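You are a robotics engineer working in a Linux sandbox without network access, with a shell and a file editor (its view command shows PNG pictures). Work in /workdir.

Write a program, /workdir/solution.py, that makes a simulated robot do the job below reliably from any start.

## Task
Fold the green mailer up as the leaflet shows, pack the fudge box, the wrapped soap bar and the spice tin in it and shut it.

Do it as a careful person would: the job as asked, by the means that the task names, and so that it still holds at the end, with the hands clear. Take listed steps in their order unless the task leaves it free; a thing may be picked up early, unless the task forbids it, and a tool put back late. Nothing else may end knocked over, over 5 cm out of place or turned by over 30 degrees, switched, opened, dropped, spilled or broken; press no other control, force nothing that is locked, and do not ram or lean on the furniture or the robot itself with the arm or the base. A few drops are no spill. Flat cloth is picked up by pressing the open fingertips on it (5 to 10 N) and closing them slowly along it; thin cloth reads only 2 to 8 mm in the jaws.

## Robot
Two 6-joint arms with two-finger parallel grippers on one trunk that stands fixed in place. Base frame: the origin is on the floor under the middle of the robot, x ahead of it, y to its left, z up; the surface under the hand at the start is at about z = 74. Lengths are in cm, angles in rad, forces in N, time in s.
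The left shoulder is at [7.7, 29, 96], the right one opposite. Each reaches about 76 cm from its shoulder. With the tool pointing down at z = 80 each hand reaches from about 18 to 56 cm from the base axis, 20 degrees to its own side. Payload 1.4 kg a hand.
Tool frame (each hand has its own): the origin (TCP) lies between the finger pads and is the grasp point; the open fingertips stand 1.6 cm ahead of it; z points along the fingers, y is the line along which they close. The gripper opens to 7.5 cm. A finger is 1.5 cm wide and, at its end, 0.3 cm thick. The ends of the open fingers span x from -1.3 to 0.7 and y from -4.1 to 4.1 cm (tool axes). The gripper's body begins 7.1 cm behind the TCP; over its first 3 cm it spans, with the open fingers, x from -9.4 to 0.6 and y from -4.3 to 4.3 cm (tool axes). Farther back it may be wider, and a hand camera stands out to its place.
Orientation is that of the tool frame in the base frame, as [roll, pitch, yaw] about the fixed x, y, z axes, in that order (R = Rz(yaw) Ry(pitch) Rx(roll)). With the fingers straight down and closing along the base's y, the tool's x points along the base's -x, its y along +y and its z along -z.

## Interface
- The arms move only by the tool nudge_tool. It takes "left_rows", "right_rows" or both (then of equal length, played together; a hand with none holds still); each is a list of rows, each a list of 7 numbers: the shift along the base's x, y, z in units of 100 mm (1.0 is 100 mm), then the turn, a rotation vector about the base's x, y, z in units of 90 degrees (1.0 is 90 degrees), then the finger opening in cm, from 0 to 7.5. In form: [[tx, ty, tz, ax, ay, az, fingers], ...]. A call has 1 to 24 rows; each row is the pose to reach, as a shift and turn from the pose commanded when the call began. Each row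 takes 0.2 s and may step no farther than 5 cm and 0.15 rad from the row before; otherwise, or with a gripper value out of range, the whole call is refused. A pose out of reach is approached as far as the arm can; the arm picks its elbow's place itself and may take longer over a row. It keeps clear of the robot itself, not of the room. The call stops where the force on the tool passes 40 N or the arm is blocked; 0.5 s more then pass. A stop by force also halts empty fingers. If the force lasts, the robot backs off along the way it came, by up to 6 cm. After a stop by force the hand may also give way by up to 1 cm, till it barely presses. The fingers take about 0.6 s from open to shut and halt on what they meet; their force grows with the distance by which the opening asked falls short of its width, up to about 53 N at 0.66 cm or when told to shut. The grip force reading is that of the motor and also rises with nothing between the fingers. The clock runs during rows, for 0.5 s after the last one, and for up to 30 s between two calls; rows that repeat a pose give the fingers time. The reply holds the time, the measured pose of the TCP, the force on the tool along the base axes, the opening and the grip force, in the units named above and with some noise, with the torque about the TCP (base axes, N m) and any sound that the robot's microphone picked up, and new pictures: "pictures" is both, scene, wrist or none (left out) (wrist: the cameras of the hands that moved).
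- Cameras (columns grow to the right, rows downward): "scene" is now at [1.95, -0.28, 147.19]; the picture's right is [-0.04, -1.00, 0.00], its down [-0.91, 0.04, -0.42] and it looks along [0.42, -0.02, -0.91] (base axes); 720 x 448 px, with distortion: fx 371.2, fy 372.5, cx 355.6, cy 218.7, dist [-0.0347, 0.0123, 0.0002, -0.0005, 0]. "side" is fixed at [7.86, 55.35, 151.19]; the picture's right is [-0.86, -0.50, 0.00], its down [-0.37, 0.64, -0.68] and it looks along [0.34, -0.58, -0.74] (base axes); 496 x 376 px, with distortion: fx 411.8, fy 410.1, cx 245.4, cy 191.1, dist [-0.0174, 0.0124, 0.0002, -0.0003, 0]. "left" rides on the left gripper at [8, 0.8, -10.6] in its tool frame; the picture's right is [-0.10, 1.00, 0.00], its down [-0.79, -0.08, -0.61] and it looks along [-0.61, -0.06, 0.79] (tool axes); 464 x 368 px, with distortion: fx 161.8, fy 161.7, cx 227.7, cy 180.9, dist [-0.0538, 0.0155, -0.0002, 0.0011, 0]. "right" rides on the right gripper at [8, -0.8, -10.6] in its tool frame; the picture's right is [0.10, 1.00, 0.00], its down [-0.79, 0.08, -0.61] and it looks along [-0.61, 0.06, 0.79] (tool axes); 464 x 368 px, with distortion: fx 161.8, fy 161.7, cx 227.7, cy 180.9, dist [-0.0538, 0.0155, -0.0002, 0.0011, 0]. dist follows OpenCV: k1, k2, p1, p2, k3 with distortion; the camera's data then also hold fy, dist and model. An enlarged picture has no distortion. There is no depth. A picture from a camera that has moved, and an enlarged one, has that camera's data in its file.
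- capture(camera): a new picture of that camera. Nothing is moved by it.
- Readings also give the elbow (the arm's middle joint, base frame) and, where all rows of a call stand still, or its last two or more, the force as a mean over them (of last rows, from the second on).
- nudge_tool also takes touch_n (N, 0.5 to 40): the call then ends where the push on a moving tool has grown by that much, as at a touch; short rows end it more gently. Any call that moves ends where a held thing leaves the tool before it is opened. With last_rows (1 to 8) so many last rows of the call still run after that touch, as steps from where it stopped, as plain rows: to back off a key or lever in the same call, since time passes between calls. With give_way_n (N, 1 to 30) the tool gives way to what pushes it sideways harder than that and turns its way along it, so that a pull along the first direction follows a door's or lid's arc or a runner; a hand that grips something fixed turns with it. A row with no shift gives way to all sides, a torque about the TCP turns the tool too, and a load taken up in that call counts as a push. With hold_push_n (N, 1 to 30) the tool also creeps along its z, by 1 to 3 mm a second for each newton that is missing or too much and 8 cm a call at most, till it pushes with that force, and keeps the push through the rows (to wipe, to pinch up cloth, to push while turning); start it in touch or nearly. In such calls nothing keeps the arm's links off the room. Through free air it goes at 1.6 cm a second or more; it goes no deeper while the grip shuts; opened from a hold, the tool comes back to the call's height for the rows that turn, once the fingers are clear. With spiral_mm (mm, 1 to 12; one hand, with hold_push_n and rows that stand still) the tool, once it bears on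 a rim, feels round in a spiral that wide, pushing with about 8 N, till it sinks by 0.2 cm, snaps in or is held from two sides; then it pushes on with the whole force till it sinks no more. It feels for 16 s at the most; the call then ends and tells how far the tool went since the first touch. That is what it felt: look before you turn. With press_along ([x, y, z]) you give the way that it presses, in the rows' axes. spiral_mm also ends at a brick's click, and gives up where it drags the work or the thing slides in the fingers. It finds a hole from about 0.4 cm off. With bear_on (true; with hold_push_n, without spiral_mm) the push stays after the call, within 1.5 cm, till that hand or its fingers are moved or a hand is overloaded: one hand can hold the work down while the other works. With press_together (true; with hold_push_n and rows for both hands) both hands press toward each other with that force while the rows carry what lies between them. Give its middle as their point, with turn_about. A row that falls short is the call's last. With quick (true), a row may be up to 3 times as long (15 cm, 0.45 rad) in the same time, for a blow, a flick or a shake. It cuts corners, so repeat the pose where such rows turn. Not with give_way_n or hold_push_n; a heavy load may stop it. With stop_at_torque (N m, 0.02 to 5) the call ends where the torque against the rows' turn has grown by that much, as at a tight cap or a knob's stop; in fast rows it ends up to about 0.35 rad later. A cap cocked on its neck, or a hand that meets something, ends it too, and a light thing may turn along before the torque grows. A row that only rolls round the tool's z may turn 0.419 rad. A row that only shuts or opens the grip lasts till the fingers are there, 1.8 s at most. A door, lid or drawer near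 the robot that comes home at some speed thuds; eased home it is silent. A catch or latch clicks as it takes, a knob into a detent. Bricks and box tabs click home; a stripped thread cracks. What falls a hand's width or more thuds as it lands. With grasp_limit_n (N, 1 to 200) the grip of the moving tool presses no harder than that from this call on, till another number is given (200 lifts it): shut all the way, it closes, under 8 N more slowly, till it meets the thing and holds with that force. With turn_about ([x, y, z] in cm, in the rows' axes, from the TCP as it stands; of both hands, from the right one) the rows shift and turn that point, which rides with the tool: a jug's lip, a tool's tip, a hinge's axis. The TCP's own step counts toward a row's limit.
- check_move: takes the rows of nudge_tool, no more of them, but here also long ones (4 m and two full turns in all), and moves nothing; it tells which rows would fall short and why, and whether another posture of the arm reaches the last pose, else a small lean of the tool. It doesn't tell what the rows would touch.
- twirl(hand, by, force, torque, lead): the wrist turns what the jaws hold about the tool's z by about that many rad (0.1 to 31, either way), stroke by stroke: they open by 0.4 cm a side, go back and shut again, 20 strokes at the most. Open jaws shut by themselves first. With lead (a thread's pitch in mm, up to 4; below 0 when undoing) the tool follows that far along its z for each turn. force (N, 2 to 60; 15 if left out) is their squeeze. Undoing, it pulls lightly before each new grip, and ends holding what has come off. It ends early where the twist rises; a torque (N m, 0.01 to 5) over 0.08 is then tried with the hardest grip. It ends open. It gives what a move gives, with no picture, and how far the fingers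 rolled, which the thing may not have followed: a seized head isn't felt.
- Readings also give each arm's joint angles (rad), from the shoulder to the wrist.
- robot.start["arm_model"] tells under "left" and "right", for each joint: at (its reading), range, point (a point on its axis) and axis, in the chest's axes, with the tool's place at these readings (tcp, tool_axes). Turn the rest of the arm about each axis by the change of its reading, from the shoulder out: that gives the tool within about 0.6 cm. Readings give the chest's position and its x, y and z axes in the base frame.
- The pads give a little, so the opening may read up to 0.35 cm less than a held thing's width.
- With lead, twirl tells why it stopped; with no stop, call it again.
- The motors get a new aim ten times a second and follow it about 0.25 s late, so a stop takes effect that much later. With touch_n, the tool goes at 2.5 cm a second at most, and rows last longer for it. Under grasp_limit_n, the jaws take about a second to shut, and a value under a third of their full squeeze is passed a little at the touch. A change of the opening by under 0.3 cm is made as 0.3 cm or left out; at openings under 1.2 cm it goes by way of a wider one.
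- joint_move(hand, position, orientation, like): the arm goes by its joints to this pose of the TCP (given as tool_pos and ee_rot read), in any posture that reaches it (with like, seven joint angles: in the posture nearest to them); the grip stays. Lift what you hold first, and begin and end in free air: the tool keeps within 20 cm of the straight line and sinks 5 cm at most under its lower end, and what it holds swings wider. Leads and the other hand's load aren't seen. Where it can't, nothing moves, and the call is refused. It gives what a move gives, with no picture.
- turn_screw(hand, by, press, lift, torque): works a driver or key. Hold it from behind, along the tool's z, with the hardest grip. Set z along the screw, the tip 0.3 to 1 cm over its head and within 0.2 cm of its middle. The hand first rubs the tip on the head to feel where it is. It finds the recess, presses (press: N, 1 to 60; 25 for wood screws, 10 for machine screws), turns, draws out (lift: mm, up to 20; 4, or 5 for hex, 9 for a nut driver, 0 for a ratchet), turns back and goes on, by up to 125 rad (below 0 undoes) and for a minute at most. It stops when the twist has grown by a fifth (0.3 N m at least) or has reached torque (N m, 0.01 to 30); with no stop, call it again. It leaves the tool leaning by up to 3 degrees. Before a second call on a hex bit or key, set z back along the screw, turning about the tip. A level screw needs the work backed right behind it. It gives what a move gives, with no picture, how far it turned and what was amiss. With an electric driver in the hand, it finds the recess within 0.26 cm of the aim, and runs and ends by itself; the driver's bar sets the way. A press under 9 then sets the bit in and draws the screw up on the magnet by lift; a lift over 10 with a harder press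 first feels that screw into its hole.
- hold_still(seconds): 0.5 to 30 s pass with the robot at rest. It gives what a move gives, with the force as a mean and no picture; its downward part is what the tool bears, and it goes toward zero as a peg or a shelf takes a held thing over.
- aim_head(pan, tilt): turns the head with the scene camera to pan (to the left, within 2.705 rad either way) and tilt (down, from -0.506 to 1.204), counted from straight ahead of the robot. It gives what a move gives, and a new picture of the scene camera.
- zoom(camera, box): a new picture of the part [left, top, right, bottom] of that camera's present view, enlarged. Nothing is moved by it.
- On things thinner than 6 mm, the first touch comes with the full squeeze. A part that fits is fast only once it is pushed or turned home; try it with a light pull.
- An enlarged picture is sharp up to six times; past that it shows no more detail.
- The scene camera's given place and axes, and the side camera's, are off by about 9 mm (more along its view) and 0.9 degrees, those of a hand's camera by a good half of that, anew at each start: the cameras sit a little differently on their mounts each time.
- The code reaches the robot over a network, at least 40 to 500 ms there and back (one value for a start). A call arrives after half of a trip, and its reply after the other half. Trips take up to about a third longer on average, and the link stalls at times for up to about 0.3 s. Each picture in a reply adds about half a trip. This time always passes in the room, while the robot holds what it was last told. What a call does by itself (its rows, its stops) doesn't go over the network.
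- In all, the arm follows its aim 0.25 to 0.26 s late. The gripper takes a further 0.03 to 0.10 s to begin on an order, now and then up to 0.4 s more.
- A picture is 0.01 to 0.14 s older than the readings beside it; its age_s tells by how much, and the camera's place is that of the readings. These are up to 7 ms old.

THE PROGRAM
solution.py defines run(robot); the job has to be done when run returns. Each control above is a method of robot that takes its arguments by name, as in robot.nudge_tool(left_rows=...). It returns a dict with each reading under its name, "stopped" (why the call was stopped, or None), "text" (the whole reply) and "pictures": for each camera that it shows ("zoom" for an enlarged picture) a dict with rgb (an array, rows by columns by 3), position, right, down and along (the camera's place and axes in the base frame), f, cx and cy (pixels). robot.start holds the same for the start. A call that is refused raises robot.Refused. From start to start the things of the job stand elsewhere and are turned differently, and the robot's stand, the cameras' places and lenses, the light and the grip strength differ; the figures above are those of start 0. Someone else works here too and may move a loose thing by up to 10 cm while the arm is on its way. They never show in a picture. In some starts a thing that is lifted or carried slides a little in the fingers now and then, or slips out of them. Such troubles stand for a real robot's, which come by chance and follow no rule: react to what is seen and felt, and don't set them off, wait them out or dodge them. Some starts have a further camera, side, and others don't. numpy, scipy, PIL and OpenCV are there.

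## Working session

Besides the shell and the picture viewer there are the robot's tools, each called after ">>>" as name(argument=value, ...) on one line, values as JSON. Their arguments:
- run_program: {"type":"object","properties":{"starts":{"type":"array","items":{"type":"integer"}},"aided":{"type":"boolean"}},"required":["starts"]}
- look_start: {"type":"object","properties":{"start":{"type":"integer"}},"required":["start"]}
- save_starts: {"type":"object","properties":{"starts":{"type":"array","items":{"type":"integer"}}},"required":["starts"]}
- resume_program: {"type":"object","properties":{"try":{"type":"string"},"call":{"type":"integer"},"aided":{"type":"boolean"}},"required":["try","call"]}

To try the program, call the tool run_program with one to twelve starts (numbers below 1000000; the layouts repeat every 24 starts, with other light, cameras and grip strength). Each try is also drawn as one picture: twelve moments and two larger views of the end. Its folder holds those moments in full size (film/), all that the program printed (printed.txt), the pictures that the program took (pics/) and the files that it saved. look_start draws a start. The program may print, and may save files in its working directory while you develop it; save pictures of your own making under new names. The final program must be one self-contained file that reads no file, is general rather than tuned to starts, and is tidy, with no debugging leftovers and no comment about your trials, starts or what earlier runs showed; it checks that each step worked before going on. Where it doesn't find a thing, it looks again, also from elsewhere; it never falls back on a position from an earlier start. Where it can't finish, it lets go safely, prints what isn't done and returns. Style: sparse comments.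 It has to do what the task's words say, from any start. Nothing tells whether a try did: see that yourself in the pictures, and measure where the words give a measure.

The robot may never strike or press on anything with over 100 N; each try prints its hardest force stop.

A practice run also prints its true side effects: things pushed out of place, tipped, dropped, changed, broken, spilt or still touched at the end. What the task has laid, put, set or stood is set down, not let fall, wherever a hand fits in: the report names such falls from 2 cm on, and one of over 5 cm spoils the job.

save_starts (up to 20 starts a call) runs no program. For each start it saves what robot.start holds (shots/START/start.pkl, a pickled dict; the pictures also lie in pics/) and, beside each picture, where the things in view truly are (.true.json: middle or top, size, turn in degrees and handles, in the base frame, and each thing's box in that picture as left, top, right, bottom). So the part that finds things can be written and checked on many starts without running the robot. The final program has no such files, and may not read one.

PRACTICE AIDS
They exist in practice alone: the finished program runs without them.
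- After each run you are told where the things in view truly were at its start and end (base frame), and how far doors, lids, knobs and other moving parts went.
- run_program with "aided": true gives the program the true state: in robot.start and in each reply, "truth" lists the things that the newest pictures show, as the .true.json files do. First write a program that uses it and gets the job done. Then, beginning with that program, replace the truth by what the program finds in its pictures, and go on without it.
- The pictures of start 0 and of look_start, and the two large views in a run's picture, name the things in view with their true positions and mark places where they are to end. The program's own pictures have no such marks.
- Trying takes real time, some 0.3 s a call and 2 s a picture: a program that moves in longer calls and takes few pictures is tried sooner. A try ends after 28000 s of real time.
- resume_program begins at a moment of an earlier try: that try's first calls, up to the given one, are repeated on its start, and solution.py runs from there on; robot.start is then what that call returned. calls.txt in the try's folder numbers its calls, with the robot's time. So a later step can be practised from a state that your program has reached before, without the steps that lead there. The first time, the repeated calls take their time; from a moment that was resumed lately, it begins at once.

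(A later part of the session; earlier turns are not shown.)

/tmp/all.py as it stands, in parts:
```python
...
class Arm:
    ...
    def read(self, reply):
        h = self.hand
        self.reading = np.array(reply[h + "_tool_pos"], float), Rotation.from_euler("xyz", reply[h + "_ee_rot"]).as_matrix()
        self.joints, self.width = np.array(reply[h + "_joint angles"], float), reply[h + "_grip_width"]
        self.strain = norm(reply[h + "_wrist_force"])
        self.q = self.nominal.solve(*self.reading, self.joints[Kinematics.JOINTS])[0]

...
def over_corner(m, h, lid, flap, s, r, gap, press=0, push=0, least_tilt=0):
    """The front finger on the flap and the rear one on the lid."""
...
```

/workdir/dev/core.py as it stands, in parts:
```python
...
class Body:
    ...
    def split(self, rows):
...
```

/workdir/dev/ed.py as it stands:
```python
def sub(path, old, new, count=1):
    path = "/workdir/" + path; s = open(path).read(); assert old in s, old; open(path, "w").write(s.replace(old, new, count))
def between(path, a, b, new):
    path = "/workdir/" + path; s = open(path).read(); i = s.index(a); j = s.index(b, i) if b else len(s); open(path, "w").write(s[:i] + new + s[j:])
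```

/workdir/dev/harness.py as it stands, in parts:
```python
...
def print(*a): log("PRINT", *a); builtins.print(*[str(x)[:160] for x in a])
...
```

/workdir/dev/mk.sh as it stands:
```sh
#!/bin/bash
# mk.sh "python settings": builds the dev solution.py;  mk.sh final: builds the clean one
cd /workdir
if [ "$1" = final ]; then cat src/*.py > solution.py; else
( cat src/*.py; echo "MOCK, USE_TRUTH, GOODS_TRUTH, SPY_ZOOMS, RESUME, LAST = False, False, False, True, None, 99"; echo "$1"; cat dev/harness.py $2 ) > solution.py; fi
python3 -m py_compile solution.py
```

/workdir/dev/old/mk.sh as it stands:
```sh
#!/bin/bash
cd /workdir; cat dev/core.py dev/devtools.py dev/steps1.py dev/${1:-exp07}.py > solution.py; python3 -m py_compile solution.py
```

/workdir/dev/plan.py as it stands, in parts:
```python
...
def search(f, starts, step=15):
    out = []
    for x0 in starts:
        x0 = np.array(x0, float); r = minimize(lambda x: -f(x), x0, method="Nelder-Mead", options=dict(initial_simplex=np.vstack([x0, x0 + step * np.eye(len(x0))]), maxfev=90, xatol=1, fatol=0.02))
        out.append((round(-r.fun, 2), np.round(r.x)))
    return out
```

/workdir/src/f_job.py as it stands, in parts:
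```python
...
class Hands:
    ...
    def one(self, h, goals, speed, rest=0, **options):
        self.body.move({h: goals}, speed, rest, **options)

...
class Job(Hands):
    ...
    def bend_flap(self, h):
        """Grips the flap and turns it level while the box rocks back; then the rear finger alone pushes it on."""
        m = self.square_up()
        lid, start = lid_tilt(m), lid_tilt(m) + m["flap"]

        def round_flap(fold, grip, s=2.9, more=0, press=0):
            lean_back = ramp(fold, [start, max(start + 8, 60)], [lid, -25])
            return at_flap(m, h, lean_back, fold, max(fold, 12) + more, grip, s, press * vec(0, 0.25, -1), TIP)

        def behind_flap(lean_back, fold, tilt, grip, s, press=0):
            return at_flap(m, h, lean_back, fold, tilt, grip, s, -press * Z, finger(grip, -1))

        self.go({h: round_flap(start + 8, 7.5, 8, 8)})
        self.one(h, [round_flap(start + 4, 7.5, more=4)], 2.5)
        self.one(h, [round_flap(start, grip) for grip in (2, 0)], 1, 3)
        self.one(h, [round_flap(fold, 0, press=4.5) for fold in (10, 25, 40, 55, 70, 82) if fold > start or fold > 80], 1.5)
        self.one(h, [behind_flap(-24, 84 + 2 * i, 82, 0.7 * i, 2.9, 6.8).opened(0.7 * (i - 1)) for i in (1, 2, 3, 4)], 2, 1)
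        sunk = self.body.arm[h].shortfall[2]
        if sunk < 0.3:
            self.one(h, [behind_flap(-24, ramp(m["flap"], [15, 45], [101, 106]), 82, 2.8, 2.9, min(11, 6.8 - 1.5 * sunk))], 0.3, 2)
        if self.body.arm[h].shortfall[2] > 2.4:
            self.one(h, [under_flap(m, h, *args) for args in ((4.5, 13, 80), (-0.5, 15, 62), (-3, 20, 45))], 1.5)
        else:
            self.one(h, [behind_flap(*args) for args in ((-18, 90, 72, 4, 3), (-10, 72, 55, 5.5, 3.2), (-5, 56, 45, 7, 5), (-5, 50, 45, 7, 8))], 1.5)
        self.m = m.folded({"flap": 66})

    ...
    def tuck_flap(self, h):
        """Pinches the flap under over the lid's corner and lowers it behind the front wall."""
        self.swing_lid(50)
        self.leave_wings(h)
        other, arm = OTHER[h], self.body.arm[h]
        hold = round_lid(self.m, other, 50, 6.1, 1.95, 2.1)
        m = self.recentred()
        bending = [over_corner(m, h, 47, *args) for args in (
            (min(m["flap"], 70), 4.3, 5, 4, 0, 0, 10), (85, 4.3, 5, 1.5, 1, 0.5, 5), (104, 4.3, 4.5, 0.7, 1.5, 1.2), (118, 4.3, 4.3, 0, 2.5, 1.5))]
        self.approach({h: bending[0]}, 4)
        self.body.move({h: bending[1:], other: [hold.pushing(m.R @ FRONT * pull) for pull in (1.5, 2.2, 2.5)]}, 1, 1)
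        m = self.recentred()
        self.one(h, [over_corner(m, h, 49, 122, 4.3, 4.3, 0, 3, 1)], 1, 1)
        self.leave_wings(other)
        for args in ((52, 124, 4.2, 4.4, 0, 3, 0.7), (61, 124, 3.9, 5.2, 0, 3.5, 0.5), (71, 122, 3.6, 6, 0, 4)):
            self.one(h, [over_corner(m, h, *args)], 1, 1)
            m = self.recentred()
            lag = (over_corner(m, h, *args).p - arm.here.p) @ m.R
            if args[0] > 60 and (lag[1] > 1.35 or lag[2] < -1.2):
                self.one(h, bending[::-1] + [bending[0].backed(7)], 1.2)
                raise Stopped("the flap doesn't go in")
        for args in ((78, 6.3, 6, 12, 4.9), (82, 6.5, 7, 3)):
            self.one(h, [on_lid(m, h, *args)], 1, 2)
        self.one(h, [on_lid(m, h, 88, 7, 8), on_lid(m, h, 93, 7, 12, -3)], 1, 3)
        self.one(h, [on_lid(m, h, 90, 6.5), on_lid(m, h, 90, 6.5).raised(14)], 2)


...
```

```bash
cd /workdir; cat src/d_eyes.py; cat src/*.py > /tmp/all.py; python3 - <<'E'
import ast,re,collections
s=open('/tmp/all.py').read(); t=ast.parse(s)
names=[n.name for n in ast.walk(t) if isinstance(n,(ast.FunctionDef,ast.ClassDef))]
for n in t.body:
    if isinstance(n,ast.Assign):
        names+= [x.id for tg in n.targets for x in ast.walk(tg) if isinstance(x,ast.Name)]
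    if isinstance(n,(ast.Import,ast.ImportFrom)): names+=[(a.asname or a.name).split('.')[0] for a in n.names]
print('unused', [n for n in set(names) if len(re.findall(r'\b'+n+r'\b',s))<2])
print(len(s.split('\n')), 'lines'); print([l.strip() for l in s.split('\n') if '#' in l and '-----' not in l]); print([l.strip() for l in s.split('\n') if re.search(r'\bprint\(|\bopen\(|truth',l)])
E
```

```text
# ---------------------------------------------------------------- the cameras

def camera_pose(picture):
    axes = np.stack([picture["right"], picture["down"], picture["along"]], 1)
    return np.array(picture["position"], float), Rotation.from_matrix(axes).as_matrix()


def change_between(pose, other):
    return np.r_[(other[0] - pose[0]) @ pose[1], rotvec(pose[1].T @ other[1])]


class Eyes:
    """The cameras. The flat blank serves as a gauge for how they and the arms truly sit."""
    HEAD_DOUBT, HAND_DOUBT = np.repeat([1, 0.016], 3), np.repeat([1, 0.1], 3)

    def __init__(self, body):
        self.body, self.robot, self.fix = body, body.robot, np.zeros(6)
        self.told = {h: change_between(body.arm[h].reading, camera_pose(self.robot.start["pictures"][h])) for h in HANDS}
        self.mount, self.gains = dict(self.told), {}

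    def balls(self):
        """What the robot hides with its arms and its chest."""
        chest = np.linspace((7.8, -33, 100), (7.8, 33, 100), 23), np.full(23, 4.8)
        centres, radii = map(np.concatenate, zip(chest, *(arm.kin.spheres(arm.q, arm.width) for arm in self.body.arm.values())))
        return centres, radii * 1.15 + 0.4

    def view(self, camera, picture, pose):
        if camera not in self.gains:
            self.gains[camera] = white_balance(picture["rgb"])
        return View(picture, pose, self.balls(), self.gains[camera])

    def survey(self, pan=0.0, tilt=1.12):
        picture = self.robot.aim_head(pan=pan, tilt=tilt)["pictures"]["scene"]
        self.head = camera_pose(picture)
        self.wide = self.view("scene", picture, nudged(self.head, self.fix))
        return self.wide

    def close_up(self, points, margin=3):
        pixels = self.wide.pixels(np.concatenate([points + margin * (X + Y), points - margin * (X + Y)]))
        box = np.r_[np.clip(pixels.min(0), 0, self.wide.size - 60), np.clip(pixels.max(0), 60, self.wide.size)]
        picture = self.robot.zoom(camera="scene", box=[int(v) for v in box])["pictures"]["zoom"]
        return self.view("scene", picture, nudged(camera_pose(picture), self.fix))

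    def wrist(self, h):
        picture, arm = self.robot.capture(camera=h)["pictures"][h], self.body.arm[h]
        p, R = camera_pose(picture)
        tool = R @ turned(self.told[h][3:]).T
        arm.q = arm.nominal.solve(p - tool @ self.told[h][:3], tool, arm.q)[0]
        return self.view(h, picture, nudged(arm.kin.pose(arm.q), self.mount[h]))

    def gauge_head(self, blank):
        view = self.close_up(blank.surface(), 4)
        found = view.resect(blank, view.pose, (25, 15, 8, 4, 3, 3), self.HEAD_DOUBT * 2)
        if found is None:
            raise Stuck("the mailer doesn't look like a flat blank")
        (p, R), turn = found[0], -np.degrees(rotvec(found[0][1] @ self.head[1].T)[2])
        self.fix = change_between(self.head, (blank.origin + rot(Z, turn) @ (p - blank.origin), rot(Z, turn) @ R))
        return blank.at(blank.x, blank.y, blank.turn + turn)

    def sight(self, h, blank):
        view = self.wrist(h)
        found = view.resect(blank, view.pose, (25, 25, 15, 15, 8, 4, 3, 3), self.HAND_DOUBT)
        return [(self.body.arm[h].q, *found)] if found else []

    def gauge_arm(self, h, sights):
        """The joints' offsets, the shift and tilt of the arm's foot, and the camera's seat that explain the sights."""
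        doubt, usual = np.repeat([0.04, 2, 0.007, 0.5, 0.008], [6, 3, 2, 3, 3]), np.eye(17)[10] * -0.017

        def model(c):
            seat = change_between((TCP, np.eye(3)), nudged(nudged((TCP, np.eye(3)), self.told[h]), c[11:]))
            return self.body.arm[h].nominal.corrected(c[:6], c[6:9], c[9:11]), seat

        def misses(c):
            kin, seat = model(c)
            seen = [weight @ change_between(pose, nudged(kin.pose(q), seat)) for q, pose, weight in sights]
            return np.concatenate(seen + [(c - usual) / doubt])

        return model(least_squares(misses, usual, loss="soft_l1", f_scale=2, x_scale=doubt).x)

    def gauge_arms(self, blank, sights):
        """Fits both arms, then shifts everything so that the readings are right on the whole."""
        errors = []
        for h, arm in self.body.arm.items():
            arm.kin, self.mount[h] = self.gauge_arm(h, sights[h])
            errors += [arm.kin.pose(q)[0] - arm.nominal.pose(q)[0] for q, _, _ in sights[h]]
        shift = -np.mean(errors, 0) * (X + Y)
        for arm in self.body.arm.values():
            arm.kin = arm.kin.corrected(0, shift, (0, 0))
        self.fix[:3] += shift @ self.head[1]
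        return blank.at(blank.x + shift[0], blank.y + shift[1], blank.turn)

    def mailer(self, guesses, changed):
        """Looks where the mailer should be, and then over the whole table."""
        for attempt in range(3):
            self.near = self.close_up(np.concatenate([m.surface() for m in guesses]), 5)
            found, support = follow(self.near, guesses, changed)
            if support > 0.6 - 0.07 * attempt:
                return found
            wide = self.survey()
            guesses = [locate(wide, m, range(-90, 91, 5))[1] for m in guesses[:2] + [found]]
            changed = NAMES if attempt else changed
        raise Stuck("the mailer isn't seen standing on its base")

    def goods(self, kinds, places):
        """Looks at each part of the table under its own exposure, and then from the hands, till all goods are plain to see."""
        candidates, found = [], []
        for source in (-33, 33, 0, *HANDS):
            outlines = Outlines(self.wrist(source) if source in HANDS else self.close_up(vec((40, source, TABLE + 1)), 22))
            candidates += [good for kind in sorted(set(kinds)) for good in outlines.candidates(kind, places)]
            missing, found = list(kinds), []
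            for good in sorted(candidates, key=lambda good: -good.support):
                if good.kind in missing and not any(map(good.overlaps, found)):
                    missing.remove(good.kind)
                    found.append(good)
            if not missing and found[-1].support > 0.48:
                break
        return found


unused ['__getitem__']
2038 lines
['# Its axes: u along it to the right, v toward the lid, z up. Each panel has its parent, a point and', "# the direction of its crease, and its outline on the flat blank. The base's own fold is how far it", "# rocks back under the lid's weight.", '# They are of two kinds: the tin, and the blocks (the fudge box and the soap bar), which are nearly of a size.', "# Each is a goal for hand h at mailer m, written for the right hand in the mailer's axes.", '# Room that the mailer and the fingers need on the table, as half widths and spans of v.']
['print(f"{step.__name__} was stopped: {why}")', 'print(f"The mailer is not {\', not \'.join(job.undone)}: {why}")', 'print("The mailer is folded, packed and shut.")']
```

```bash
cd /workdir; python3 - <<'E'
exec(open('dev/ed.py').read())
sub('src/f_job.py', '''            self.one(h, [behind_flap(*args) for args in ((-18, 90, 72, 4, 3), (-10, 72, 55, 5.5, 3.2), (-5, 56, 45, 7, 5), (-5, 50, 45, 7, 8))], 1.5)''',
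'''            easing = (-18, 90, 72, 4, 3), (-10, 72, 55, 5.5, 3.2), (-5, 56, 45, 7, 5), (-5, 50, 45, 7, 8)
            self.one(h, [behind_flap(*args) for args in easing], 1.5)''')
sub('src/f_job.py', '''        bending = [over_corner(m, h, 47, *args) for args in (
            (min(m["flap"], 70), 4.3, 5, 4, 0, 0, 10), (85, 4.3, 5, 1.5, 1, 0.5, 5), (104, 4.3, 4.5, 0.7, 1.5, 1.2), (118, 4.3, 4.3, 0, 2.5, 1.5))]''',
'''        bending = [over_corner(m, h, 47, *args) for args in ((min(m["flap"], 70), 4.3, 5, 4, 0, 0, 10), (85, 4.3, 5, 1.5, 1, 0.5, 5),
                                                             (104, 4.3, 4.5, 0.7, 1.5, 1.2), (118, 4.3, 4.3, 0, 2.5, 1.5))]''')
E
sed -n 75,200p src/b_model.py; sed -n 1,169p src/c_vision.py
```

```text
    def __getitem__(self, crease):
        return self.state[NAMES.index(crease) + 3]

    def roll(self, h):
        return self[h + " top"] + self[h + " inner"]

    @property
    def latched(self):
        return [h for h in HANDS if self[h + " outer"] > 78 and self.roll(h) > 160]

    def folded(self, folds):
        return Mailer(np.r_[self.state[:3], [folds.get(name, self[name]) for name in NAMES]])

    def at(self, x, y, turn=0):
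        return Mailer(np.r_[x, y, turn, self.state[3:]])

    def pitched(self, degrees, lift):
        """Tipped over its back crease, or for a negative angle over its front crease."""
        new, pivot, R = copy.copy(self), Y * np.copysign(5.65, degrees), rot(X, -degrees)
        new.origin, new.R = self.point(pivot - R @ pivot + Z * lift), self.R @ R
        return new

    def point(self, local):
        return self.origin + local @ self.R.T

    def local(self, point, hand="right"):
        return (point - self.origin) @ self.R * vec(SIDE[hand], 1, 1)

    def surface(self):
        uv = np.mgrid[-23:23:0.6, -12:29:0.6].reshape(2, -1).T
        panel = panel_at(uv)
        return carried(placements(self.state)[panel], np.c_[uv, np.zeros(len(uv))])[panel >= 0]

    def goal(self, hand, point, z, x, grip=None, force=(0, 0, 0), at=TIP):
        """Brings the tool's point `at` to a point. It is given for the right hand; the left gets the mirror image."""
        mirror = vec(SIDE[hand], 1, 1)
        R = self.R @ frame(mirror * z, mirror * x)
        return Goal(self.point(mirror * point) - R @ (at * vec(1, SIDE[hand], 1)), R, grip, self.R @ (mirror * force))


# ---------------------------------------------------------------- ways through free air

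class Room:
    """Distances to the table, the robot's front, some points and some balls."""
    CORNER, CELLS = vec(8, -64, TABLE), (80, 128, 44)

    def __init__(self, points, balls=((), ())):
        free = np.ones(self.CELLS, bool)
        cells = np.round(points - self.CORNER).astype(int)
        free[tuple(cells[((cells >= 0) & (cells < self.CELLS)).all(1)].T)] = False
        for centre, radius in zip(*balls):
            low, high = (np.clip(centre - self.CORNER + way * radius + 0.5, 0, self.CELLS).astype(int) for way in (-1, 1))
            block = tuple(map(slice, low, high))
            free[block] &= norm(np.moveaxis(np.mgrid[block], 0, -1) + self.CORNER - centre, axis=-1) > radius
        self.distance = ndimage.distance_transform_edt(free).astype(np.float32) - 0.2

    def clearance(self, points):
        cells = np.clip(points - self.CORNER + 0.5, 0, np.array(self.CELLS) - 1).astype(int)
        front = np.maximum(points[..., 0] - 14.5, points[..., 2] - 90)
        beyond = np.maximum(points[..., 2] - TABLE - self.CELLS[2], 0)
        return np.minimum(self.distance[cells[..., 0], cells[..., 1], cells[..., 2]] + beyond,
                          np.minimum(points[..., 2] - TABLE + 0.7, front))

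    def route(self, arm, goal, load=()):
        """Goals that take the arm to a goal: straight by its joints if that is clear, else by two postures on the way."""
        kin, grip = arm.kin, max(arm.grip, goal.grip)
        start, end = arm.want, kin.reach(goal)[0]
        blend = np.array([ramp(np.linspace(0, 3, 37), range(4), row) for row in np.eye(4)]).T

        def costs(vias):
            nodes = np.concatenate([np.tile(start, (len(vias), 1, 1)), vias, np.tile(end, (len(vias), 1, 1))], 1)
            points, radii = kin.spheres(blend @ nodes, grip, load)
            danger = np.maximum(2.4 + 0.3 * radii - (self.clearance(points) - radii), 0).max(-1) ** 3
            steps = norm(np.diff(points[:, :, ::6], axis=1), axis=-1).max(-1)
            return steps.sum(-1), (steps * 2 * (danger[:, 1:] + danger[:, :-1])).sum(-1)

        best = np.linspace(start, end, 4)[1:3]
        if costs(best[None])[1][0] < 6:
            return [Goal(goal.p, goal.R, goal.grip, q=end)]
        outward = -Y * SIDE[arm.hand]
        near = [[q] + [kin.solve(p + shift, R, q)[0] for shift in
                       (-7 * R[:, 2], 9 * Z, 10 * outward + 4 * Z, 6 * Z - 7 * X, 16 * outward + 10 * Z - 5 * X)]
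                for q in (start, end) for p, R in [kin.pose(q)]]
        vias = np.array([best] + [[a, b] for a in near[0] for b in near[1]])
        noise, low = np.random.default_rng(0), np.maximum(kin.low + 0.06, [-9, -9, 0.5, -9, -9, -9])
        for spread in np.geomspace(0.25, 0.04, 9):
            kept = vias[np.argsort(sum(costs(vias)))[:4]]
            changes = noise.normal(size=(10, 4, 2, 6)) * (noise.random((10, 4, 2, 6)) < 0.5) * vec(0.5, 0.6, 0.7, 1, 1, 1.5)
            vias = np.r_[kept, np.clip(kept + spread * changes, low, kin.high - 0.06).reshape(-1, 2, 6)]
        return [Goal(*kin.pose(q), opening, q=q) for q, opening in zip((*vias[np.argmin(sum(costs(vias)))], end), (grip, grip, goal.grip))]


# ---------------------------------------------------------------- pictures

def edge_samples(step=0.7):
    """Points along the panels' outlines: the panel, the place, the direction, the kind of edge, and its crease."""
    rings = list(enumerate(OUTLINES))
    rings += [(0, vec(u, v) + vec((-0.22, 1), (0.22, 1), (0.22, -1), (-0.22, -1))) for u in (-9.17, 9.17) for v in (-2.95, 2.95)]
    found = []
    for panel, ring in rings:
        for a, b in zip(ring, np.roll(ring, -1, 0)):
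            along, count = unit(b - a), max(1, round(norm(b - a) / step))
            for point in a + (b - a) * (np.arange(count)[:, None] + 0.5) / count:
                beyond = panel_at(point + vec(along[1], -along[0]) * vec(0.15, 0.5, 0.9)[:, None])
                kind = "cut" if beyond[0] in (-1, panel) else "crease"
                found.append((panel, [*point, 0], [*along, 0], "rim" if (beyond < 0).all() else kind, max(panel, beyond[0])))
    return map(np.array, zip(*found))


EDGE_PANEL, EDGE_POINT, EDGE_ALONG, EDGE_KIND, EDGE_CREASE = edge_samples()


def nudged(pose, change):
    return pose[0] + pose[1] @ change[:3], pose[1] @ turned(change[3:])


def white_balance(rgb):
    """The gains that undo a camera's colour cast, judged by the greenest part of a picture of the blank."""
    logs = np.log(cv2.GaussianBlur(rgb.astype(np.float32), (0, 0), 1.5) + 3)
    shades = (logs[..., 1:2] - logs)[logs[..., 1] > 3.3]
    card = np.median(shades[shades[:, 0] > np.percentile(shades[:, 0], 98) - 0.15], 0)
    return np.exp(np.clip(card - (0.38, 0, 0.26), -0.35, 0.35))


class View:
    def __init__(self, picture, pose, balls, gains):
        self.pose, self.dist = pose, picture.get("dist")
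        self.focus, self.centre = vec(picture["f"], picture.get("fy", picture["f"])), vec(picture["cx"], picture["cy"])
        balanced = [ramp(picture["rgb"][..., i], [0, 160, 255], [0, 160 * gain, 255]) for i, gain in enumerate(gains)]
        self.image = cv2.GaussianBlur(np.dstack(balanced).astype(np.float32), (0, 0), 0.8)
        self.size = np.array(self.image.shape[1::-1])
        self.hidden = np.zeros(self.image.shape[:2], np.uint8)
        for centre, radius in zip(*balls):
            self.hide(centre, radius)

    def hide(self, centre, radius):
        toward = centre - self.pose[0]
        if toward @ self.pose[1][:, 2] > radius:
            ring = frame(toward, self.pose[1][:, 0])[:, :2] @ np.array(cos_sin(np.arange(0, 360, 30)))
            cv2.fillPoly(self.hidden, [self.pixels(centre + ring.T * radius).astype(np.int32)], 1)

    def pixels(self, points, pose=None):
        p, R = pose or self.pose
        seen = (points - p) @ R
        x, y = (seen[..., i] / np.maximum(seen[..., 2], 0.5) for i in (0, 1))
        if self.dist is not None:
            k1, k2, p1, p2 = self.dist[:4]
            r = np.minimum(x * x + y * y, 4)
            gain = 1 + k1 * r + k2 * r * r
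            x, y = x * gain + 2 * p1 * x * y + p2 * (r + 2 * x * x), y * gain + 2 * p2 * x * y + p1 * (r + 2 * y * y)
        return np.stack([x, y], -1) * self.focus + self.centre

    def sample(self, image, pixels):
        return cv2.remap(image, pixels.astype(np.float32), None, cv2.INTER_LINEAR, borderMode=cv2.BORDER_REPLICATE)

    def cells(self, pixels):
        return tuple(np.moveaxis(np.clip(pixels + 0.5, 0, self.size - 1).astype(int), -1, 0)[::-1])

    def shows(self, pixels):
        return ((pixels > 3) & (pixels < self.size - 4)).all(-1) & (self.hidden[self.cells(pixels)] == 0)

    def from_above(self, grid, height):
        """The logarithms of the colours at a grid of places at that height, and where they are in view."""
        pixels = self.pixels(np.dstack([grid, np.full(grid.shape[:2], TABLE + height)]))
        return np.log(self.sample(self.image, pixels) + 4), self.shows(pixels)

    def rim(self, points, along, pose, reach):
        """Where green gives way to another colour near these points of an outline."""
        at = self.pixels(points, pose)
        way = self.pixels(points + 0.05 * along, pose) - at
        way /= norm(way, axis=1, keepdims=True) + 1e-9
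        out, steps = way[:, ::-1] * (-1, 1), np.arange(-reach - 2, reach + 2.1, 0.5)
        line = at[:, None] + out[:, None] * steps[:, None]
        colour = sum(self.sample(self.image, line + way[:, None] * k) for k in (-1, 0, 1)) / 3 + 3
        excess, green = colour[..., 1] - colour[..., 0], np.log(colour[..., 1] / colour[..., 0])
        fall = excess[:, 2:-4] - excess[:, 4:-2]
        score = fall * (green[:, :-6] > 0.2) * (green[:, 6:] < 0.15) * np.exp(-(steps[3:-3] / reach) ** 2)
        i, k = np.arange(len(at)), np.clip(score.argmax(1), 1, score.shape[1] - 2)
        before, peak, after = (fall[i, k + j] for j in (-1, 0, 1))
        offset = steps[k + 3] + 0.5 * np.clip(0.5 * (before - after) / np.minimum(before - 2 * peak + after, -1e-3), -1, 1)
        found = at + out * offset[:, None]
        return (score[i, k] > 2) & self.shows(found) & ((points - pose[0]) @ pose[1][:, 2] > 3), found, out

    def resect(self, blank, pose, reaches, doubt):
        """The camera's pose as the flat blank's outline tells it, and the weight that this has."""
        points = blank.point(EDGE_POINT[EDGE_KIND == "rim"] + Z * CARD)
        along, change = EDGE_ALONG[EDGE_KIND == "rim"] @ blank.R.T, np.zeros(6)
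        for reach in reaches:
            good, found, out = self.rim(points, along, nudged(pose, change), reach)

            def misses(c):
                return np.r_[((self.pixels(points[good], nudged(pose, c)) - found[good]) * out[good]).sum(1), 0.3 * c / doubt]

            fit = least_squares(misses, change, loss="cauchy", f_scale=max(0.5, reach / 5), x_scale=doubt, max_nfev=12)
            change = fit.x
        if (np.abs(fit.fun) < 0.5).sum() < max(60, 0.7 * good.sum()):
            return None
        spread = np.linalg.inv(fit.jac.T @ fit.jac) * 0.5 ** 2 + np.diag(np.repeat([0.06, 0.002], 3) ** 2)
        return nudged(pose, change), np.linalg.cholesky(np.linalg.inv(spread)).T


CELL = 0.25
GRID = np.moveaxis(np.mgrid[10:90:CELL, -62:62:CELL], 0, -1)


def silhouette(view, mailer):
    """What the mailer covers of the table's grid, as this view sees it."""
    cover, eye = np.zeros(GRID.shape[:2], np.uint8), view.pose[0]
    for T, outline in zip(placements(mailer.state), OUTLINES):
        corners = carried(T, np.c_[outline, np.zeros(len(outline))]) - eye
        ground = (eye + corners * (TABLE + CARD - eye[2]) / corners[:, 2:])[:, :2]
        cv2.fillPoly(cover, [np.round((ground - GRID[0, 0])[:, ::-1] / CELL * 8).astype(np.int32)], 1, shift=3)
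    return cover


def locate(view, mailer, turns):
    """Shifts and turns the mailer to where its silhouette covers the green best."""
    colour, shown = view.from_above(GRID, CARD)
    green = (np.clip((colour[..., 1] - colour[..., 0] - 0.17) * 10, -1, 1) * shown).astype(np.float32)[::2, ::2]
    best = (-np.inf, mailer)
    for turn in turns:
        trial = mailer.at(42, 0, mailer.turn + turn)
        cover = silhouette(view, trial)[::2, ::2].astype(np.float32)
        kernel = (1.5 * cover - 0.5 * cv2.dilate(cover, np.ones((7, 7))))[:140, 54:194]
        match = cv2.filter2D(green, -1, kernel, anchor=(70, 64), borderType=cv2.BORDER_CONSTANT)
        i, j = np.unravel_index(match.argmax(), match.shape)
        best = max(best, (match[i, j] / cover.sum(), trial.at(*GRID[2 * i, 2 * j], trial.turn)), key=lambda b: b[0])
    return best


def table_edge(view, mailer):
    """How far ahead the top begins: at a long, crisp line, or else behind the robot's chest."""
    colour, shown = view.from_above(GRID, 0)
    bare = shown & (np.abs(GRID[..., 1]) < 42) & (cv2.dilate(silhouette(view, mailer), np.ones((9, 9))) == 0)
    bare, ahead = bare[4:] & bare[:-4], GRID[2:-2, 0, 0]
    steps = np.clip(2 * norm(colour[4:] - colour[:-4], axis=-1) - 0.3, 0, 1)
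    lines = (steps * bare).sum(1) / (bare.sum(1) + 40) * (ahead < mailer.x - 8)
    return ahead[lines.argmax()] if lines.max() > 0.3 else ahead[np.argmax(bare.sum(1) > 100)] - 0.5


def clutter(view, mailer):
    """Points that fill what stands about: the leaflet, known by its green drawings, and large yellowish things."""
    colour, shown = view.from_above(GRID, 0)
    red, blue = (cv2.blur(colour[..., i] - colour[..., 1], (5, 5)) for i in (0, 2))
    rest = shown & (GRID[..., 0] > mailer.x - 8) & (cv2.dilate(silhouette(view, mailer), np.ones((13, 13))) == 0)
    yellow = -blue - red - np.median((-blue - red)[rest & (np.abs(GRID[..., 1]) < 30)])
    points = [np.zeros((0, 3))]
    for mask, close, least, grow, height in ((red < -0.2, 41, 10, 3, 26), (yellow > 0.12, 13, 60, 0.5, 9)):
        mask = cv2.morphologyEx((mask & rest).astype(np.uint8), cv2.MORPH_OPEN, np.ones((5, 5)))
        count, labels = cv2.connectedComponents(cv2.morphologyEx(mask, cv2.MORPH_CLOSE, np.ones((close, close))))
        for part in (labels == i for i in range(1, count)):
            if (part & (mask > 0)).sum() * CELL ** 2 > least:
                hull = cv2.fillConvexPoly(np.zeros_like(mask), cv2.convexHull(cv2.findNonZero(part.astype(np.uint8))), 1)
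                foot = GRID[::4, ::4][ndimage.distance_transform_edt(hull == 0)[::4, ::4] * CELL <= grow]
                points += [np.c_[foot, np.full(len(foot), TABLE + z)] for z in range(height + 1)]
    return np.concatenate(points)


# ---------------------------------------------------------------- the goods
# They are of two kinds: the tin, and the blocks (the fudge box and the soap bar), which are nearly of a size.
```

```bash
cd /workdir; timeout 100 python3 dev/mock.py 7 2>&1 | head -3; dev/mk.sh final; cp solution.py keep/solution_v2.py; rm -rf keep/src_v2; cp -r src keep/src_v2; grep -c "" solution.py; grep -n "HARNESS\|truth\|pickle" solution.py
```

```text
layout 7
FINISHED
steps 1 2 3 4 5 6 7 8 9 11 13 14 15 16 18 19 20 21 21 t 924
2038
```

>>> run_program(starts=[504,509,511,512,513,514,516,517,519,520,522,524])

```text
start 504: the program ran to its end; ended at 1060 s after 524 calls; force stops 0; side effects: none; picture: runs/128_start504/film.png
truly, at the start (base frame, cm): green mailer middle [34.6, 8.0, 74.1], turned -55.0 degrees; fudge box middle [31.2, -31.0, 75.0], turned -99.0 degrees; green mailer inside top [34.9, 8.2, 74.3], turned -55.0 degrees; wrapped soap bar middle [42.9, -33.5, 75.0], turned -107.0 degrees; spice tin middle [35.7, 29.9, 75.0], turned -105.0 degrees; green mailer left back ear middle [34.7, 22.7, 74.1], turned to 0.0 degrees (shut 90.0, open 0.0); green mailer back wall middle [41.7, 13.0, 74.1], turned to -0.0 degrees (shut 90.0, open 0.0); green mailer left outer wall middle [27.2, 18.5, 74.1], turned to -0.0 degrees (shut 90.0, open 0.0); green mailer left lid wing middle [42.4, 26.9, 74.1], turned to 0.0 degrees (shut 90.0, open 0.0); green mailer left wall top middle [25.2, 21.3, 74.1], turned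 to 0.0 degrees (shut 90.0, open 0.0); green mailer lid middle [48.7, 17.9, 74.1], turned to -0.0 degrees (shut 90.0, open 0.0); green mailer right front ear middle [34.5, -6.8, 74.1], turned to -0.0 degrees (shut 90.0, open 0.0); green mailer left inner wall middle [23.3, 24.0, 74.1], turned to 0.0 degrees (shut 90.0, open 0.0); green mailer left front ear middle [20.7, 12.8, 74.1], turned to -0.0 degrees (shut 90.0, open 0.0); green mailer front wall middle [27.5, 3.0, 74.1], turned to 0.0 degrees (shut 90.0, open 0.0); green mailer right inner wall middle [45.9, -8.1, 74.1], turned to 0.0 degrees (shut 90.0, open 0.0)
truly, at the end (base frame, cm): green mailer middle [42.7, -1.2, 74.1], turned -87.0 degrees; fudge box middle [42.9, -6.5, 75.3], turned -176.0 degrees; green mailer inside top [43.1, -1.2, 74.3], turned -87.0 degrees; wrapped soap bar middle [42.2, 3.2, 75.3], turned -173.0 degrees; spice tin middle [42.3, -1.7, 75.3], turned 172.0 degrees; green mailer right wall top middle [43.1, -10.7, 80.2], turned to 92.8 degrees (shut 90.0, open 0.0); green mailer right front ear middle [39.9, -10.8, 77.1], turned to 89.5 degrees (shut 90.0, open 0.0); green mailer right outer wall middle [43.1, -11.0, 77.2], turned to 89.6 degrees (shut 90.0, open 0.0); green mailer left wall top middle [42.2, 8.3, 80.2], turned to 92.9 degrees (shut 90.0, open 0.0); green mailer right inner wall middle [43.1, -10.3, 77.2], turned to 86.5 degrees (shut 90.0, open 0.0); green mailer right lid wing middle [43.1, -9.9, 77.8], turned to 89.0 degrees (shut 90.0, open 0.0); green mailer left front ear middle [39.0, 8.2, 77.1], turned to 89.5 degrees (shut 90.0, open 0.0); green mailer left outer wall middle [42.2, 8.7, 77.2], turned to 89.6 degrees (shut 90.0, open 0.0); green mailer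 right back ear middle [46.2, -10.5, 77.0], turned to 89.5 degrees (shut 90.0, open 0.0); green mailer left inner wall middle [42.2, 8.0, 77.2], turned to 86.5 degrees (shut 90.0, open 0.0); green mailer left lid wing middle [42.3, 7.6, 77.8], turned to 89.0 degrees (shut 90.0, open 0.0)
truly, parts that move: green mailer left back ear turns from 90 (shut) to 0 (open) degrees: 0 at the start, -21.8 to 162.3 on the way, 89.5 at the end; green mailer back wall turns from 90 (shut) to 0 (open) degrees: -0 at the start, -0 to 147 on the way, 91.2 at the end; green mailer left outer wall turns from 90 (shut) to 0 (open) degrees: -0 at the start, -6.9 to 91.7 on the way, 89.6 at the end; green mailer left lid wing turns from 90 (shut) to 0 (open) degrees: 0 at the start, -2.8 to 142.8 on the way, 89 at the end; green mailer left wall top turns from 90 (shut) to 0 (open) degrees: 0 at the start, -2.1 to 95 on the way, 92.9 at the end; green mailer lid turns from 90 (shut) to 0 (open) degrees: -0 at the start, -1.9 to 91.2 on the way, 91.2 at the end; green mailer right front ear turns from 90 (shut) to 0 (open) degrees: -0 at the start, -69.1 to 172 on the way, 89.5 at the end; green mailer left inner wall turns from 90 (shut) to 0 (open) degrees: 0 at the start, 0 to 138.8 on the way, 86.5 at the end
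The mailer is folded, packed and shut.

start 509: the program ran to its end; ended at 1160 s after 562 calls; force stops 0; side effects: none; picture: runs/128_start509/film.png
truly, at the start (base frame, cm): green mailer middle [46.4, -3.9, 74.1], turned -71.0 degrees; fudge box middle [41.4, -41.9, 75.0], turned -70.0 degrees; green mailer inside top [46.7, -3.7, 74.3], turned -71.0 degrees; wrapped soap bar middle [53.1, -41.6, 75.0], turned -89.0 degrees; spice tin middle [50.2, 20.1, 75.0], turned -77.0 degrees; green mailer left front ear middle [34.4, 4.7, 74.1], turned to -0.0 degrees (shut 90.0, open 0.0); green mailer left outer wall middle [42.2, 8.3, 74.1], turned to -0.0 degrees (shut 90.0, open 0.0); green mailer left wall top middle [41.1, 11.5, 74.1], turned to 0.0 degrees (shut 90.0, open 0.0); green mailer front wall middle [38.2, -6.7, 74.1], turned to 0.0 degrees (shut 90.0, open 0.0); green mailer left inner wall middle [40.0, 14.7, 74.1], turned to 0.0 degrees (shut 90.0, open 0.0); green mailer left back ear middle [50.6, 10.3, 74.1], turned to 0.0 degrees (shut 90.0, open 0.0); green mailer right front ear middle [42.2, -18.0, 74.1], turned to -0.0 degrees (shut 90.0, open 0.0); green mailer back wall middle [54.6, -1.0, 74.1], turned to -0.0 degrees (shut 90.0, open 0.0); green mailer right outer wall middle [50.6, -16.1, 74.1], turned to -0.0 degrees (shut 90.0, open 0.0); green mailer left lid wing middle [59.2, 12.1, 74.1], turned to 0.0 degrees (shut 90.0, open 0.0); green mailer right wall top middle [51.7, -19.3, 74.1], turned to 0.0 degrees (shut 90.0, open 0.0)
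truly, at the end (base frame, cm): green mailer middle [41.6, -0.9, 74.1], turned -93.0 degrees; fudge box middle [41.4, -6.3, 75.3], turned -3.0 degrees; green mailer inside top [42.0, -0.9, 74.3], turned -93.0 degrees; wrapped soap bar middle [41.9, 4.0, 75.3], turned 0.0 degrees; spice tin middle [41.5, -1.4, 75.3], turned -86.0 degrees; green mailer right wall top middle [41.0, -10.4, 80.2], turned to 92.3 degrees (shut 90.0, open 0.0); green mailer right front ear middle [37.8, -10.2, 77.1], turned to 89.5 degrees (shut 90.0, open 0.0); green mailer right outer wall middle [41.0, -10.8, 77.2], turned to 89.6 degrees (shut 90.0, open 0.0); green mailer right inner wall middle [41.1, -10.1, 77.2], turned to 87.0 degrees (shut 90.0, open 0.0); green mailer right lid wing middle [41.1, -9.7, 77.8], turned to 89.0 degrees (shut 90.0, open 0.0); green mailer left wall top middle [42.1, 8.6, 80.2], turned to 92.3 degrees (shut 90.0, open 0.0); green mailer left front ear middle [39.0, 8.8, 77.1], turned to 89.5 degrees (shut 90.0, open 0.0); green mailer right back ear middle [44.1, -10.6, 77.0], turned to 89.5 degrees (shut 90.0, open 0.0); green mailer left outer wall middle [42.2, 8.9, 77.2], turned to 89.6 degrees (shut 90.0, open 0.0); green mailer left inner wall middle [42.1, 8.2, 77.2], turned to 87.0 degrees (shut 90.0, open 0.0); green mailer left lid wing middle [42.2, 7.8, 77.8], turned to 89.0 degrees (shut 90.0, open 0.0)
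truly, parts that move: green mailer left front ear turns from 90 (shut) to 0 (open) degrees: -0 at the start, -74.5 to 172 on the way, 89.5 at the end; green mailer left outer wall turns from 90 (shut) to 0 (open) degrees: -0 at the start, -0.6 to 97.6 on the way, 89.6 at the end; green mailer left wall top turns from 90 (shut) to 0 (open) degrees: 0 at the start, -1.6 to 94.8 on the way, 92.3 at the end; green mailer front wall turns from 90 (shut) to 0 (open) degrees: 0 at the start, 0 to 160.4 on the way, 89.2 at the end; green mailer left inner wall turns from 90 (shut) to 0 (open) degrees: 0 at the start, -0.1 to 136.2 on the way, 87 at the end; green mailer left back ear turns from 90 (shut) to 0 (open) degrees: 0 at the start, -23.2 to 158.6 on the way, 89.5 at the end; green mailer right front ear turns from 90 (shut) to 0 (open) degrees: -0 at the start, -74.5 to 172 on the way, 89.5 at the end; green mailer back wall turns from 90 (shut) to 0 (open) degrees: -0 at the start, -0 to 147.6 on the way, 91.2 at the end
pack was stopped: the good isn't in the fingers
The mailer is folded, packed and shut.

start 511: the program ran to its end; ended at 1250 s after 537 calls; force stops 0; side effects: none; picture: runs/128_start511/film.png
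truly, at the start (base frame, cm): green mailer middle [36.7, -3.3, 74.1], turned -53.0 degrees; fudge box middle [35.0, -34.4, 75.0], turned -104.0 degrees; green mailer inside top [37.0, -3.1, 74.3], turned -53.0 degrees; wrapped soap bar middle [49.4, -33.0, 75.0], turned -94.0 degrees; spice tin middle [44.8, 30.7, 75.0], turned -104.0 degrees; green mailer left outer wall middle [28.9, 7.0, 74.1], turned to -0.0 degrees (shut 90.0, open 0.0); green mailer left wall top middle [26.9, 9.7, 74.1], turned to 0.0 degrees (shut 90.0, open 0.0); green mailer left back ear middle [36.3, 11.4, 74.1], turned to 0.0 degrees (shut 90.0, open 0.0); green mailer left inner wall middle [24.9, 12.4, 74.1], turned to 0.0 degrees (shut 90.0, open 0.0); green mailer right front ear middle [37.0, -18.1, 74.1], turned to -0.0 degrees (shut 90.0, open 0.0); green mailer left front ear middle [22.6, 1.2, 74.1], turned to -0.0 degrees (shut 90.0, open 0.0); green mailer left lid wing middle [44.0, 15.8, 74.1], turned to 0.0 degrees (shut 90.0, open 0.0); green mailer back wall middle [43.6, 1.9, 74.1], turned to -0.0 degrees (shut 90.0, open 0.0); green mailer front wall middle [29.7, -8.5, 74.1], turned to 0.0 degrees (shut 90.0, open 0.0); green mailer right outer wall middle [44.4, -13.7, 74.1], turned to -0.0 degrees (shut 90.0, open 0.0); green mailer right wall top middle [46.4, -16.4, 74.1], turned to 0.0 degrees (shut 90.0, open 0.0)
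truly, at the end (base frame, cm): green mailer middle [40.6, 0.1, 74.1], turned -84.0 degrees; fudge box middle [41.3, -5.0, 75.3], turned -173.0 degrees; green mailer inside top [41.0, 0.1, 74.3], turned -84.0 degrees; wrapped soap bar middle [40.9, 5.3, 75.3], turned 6.0 degrees; spice tin middle [41.2, 0.3, 75.3], turned 165.0 degrees; green mailer left wall top middle [39.5, 9.5, 80.2], turned to 92.8 degrees (shut 90.0, open 0.0); green mailer right wall top middle [41.6, -9.4, 80.2], turned to 92.5 degrees (shut 90.0, open 0.0); green mailer right front ear middle [38.4, -9.7, 77.1], turned to 89.5 degrees (shut 90.0, open 0.0); green mailer left front ear middle [36.4, 9.2, 77.1], turned to 89.5 degrees (shut 90.0, open 0.0); green mailer left outer wall middle [39.5, 9.9, 77.2], turned to 89.6 degrees (shut 90.0, open 0.0); green mailer right outer wall middle [41.7, -9.7, 77.2], turned to 89.6 degrees (shut 90.0, open 0.0); green mailer left inner wall middle [39.6, 9.2, 77.2], turned to 86.6 degrees (shut 90.0, open 0.0); green mailer right inner wall middle [41.6, -9.0, 77.2], turned to 86.8 degrees (shut 90.0, open 0.0); green mailer left lid wing middle [39.7, 8.8, 77.8], turned to 89.0 degrees (shut 90.0, open 0.0); green mailer right lid wing middle [41.6, -8.6, 77.8], turned to 89.0 degrees (shut 90.0, open 0.0); green mailer left back ear middle [42.6, 9.9, 77.0], turned to 89.5 degrees (shut 90.0, open 0.0)
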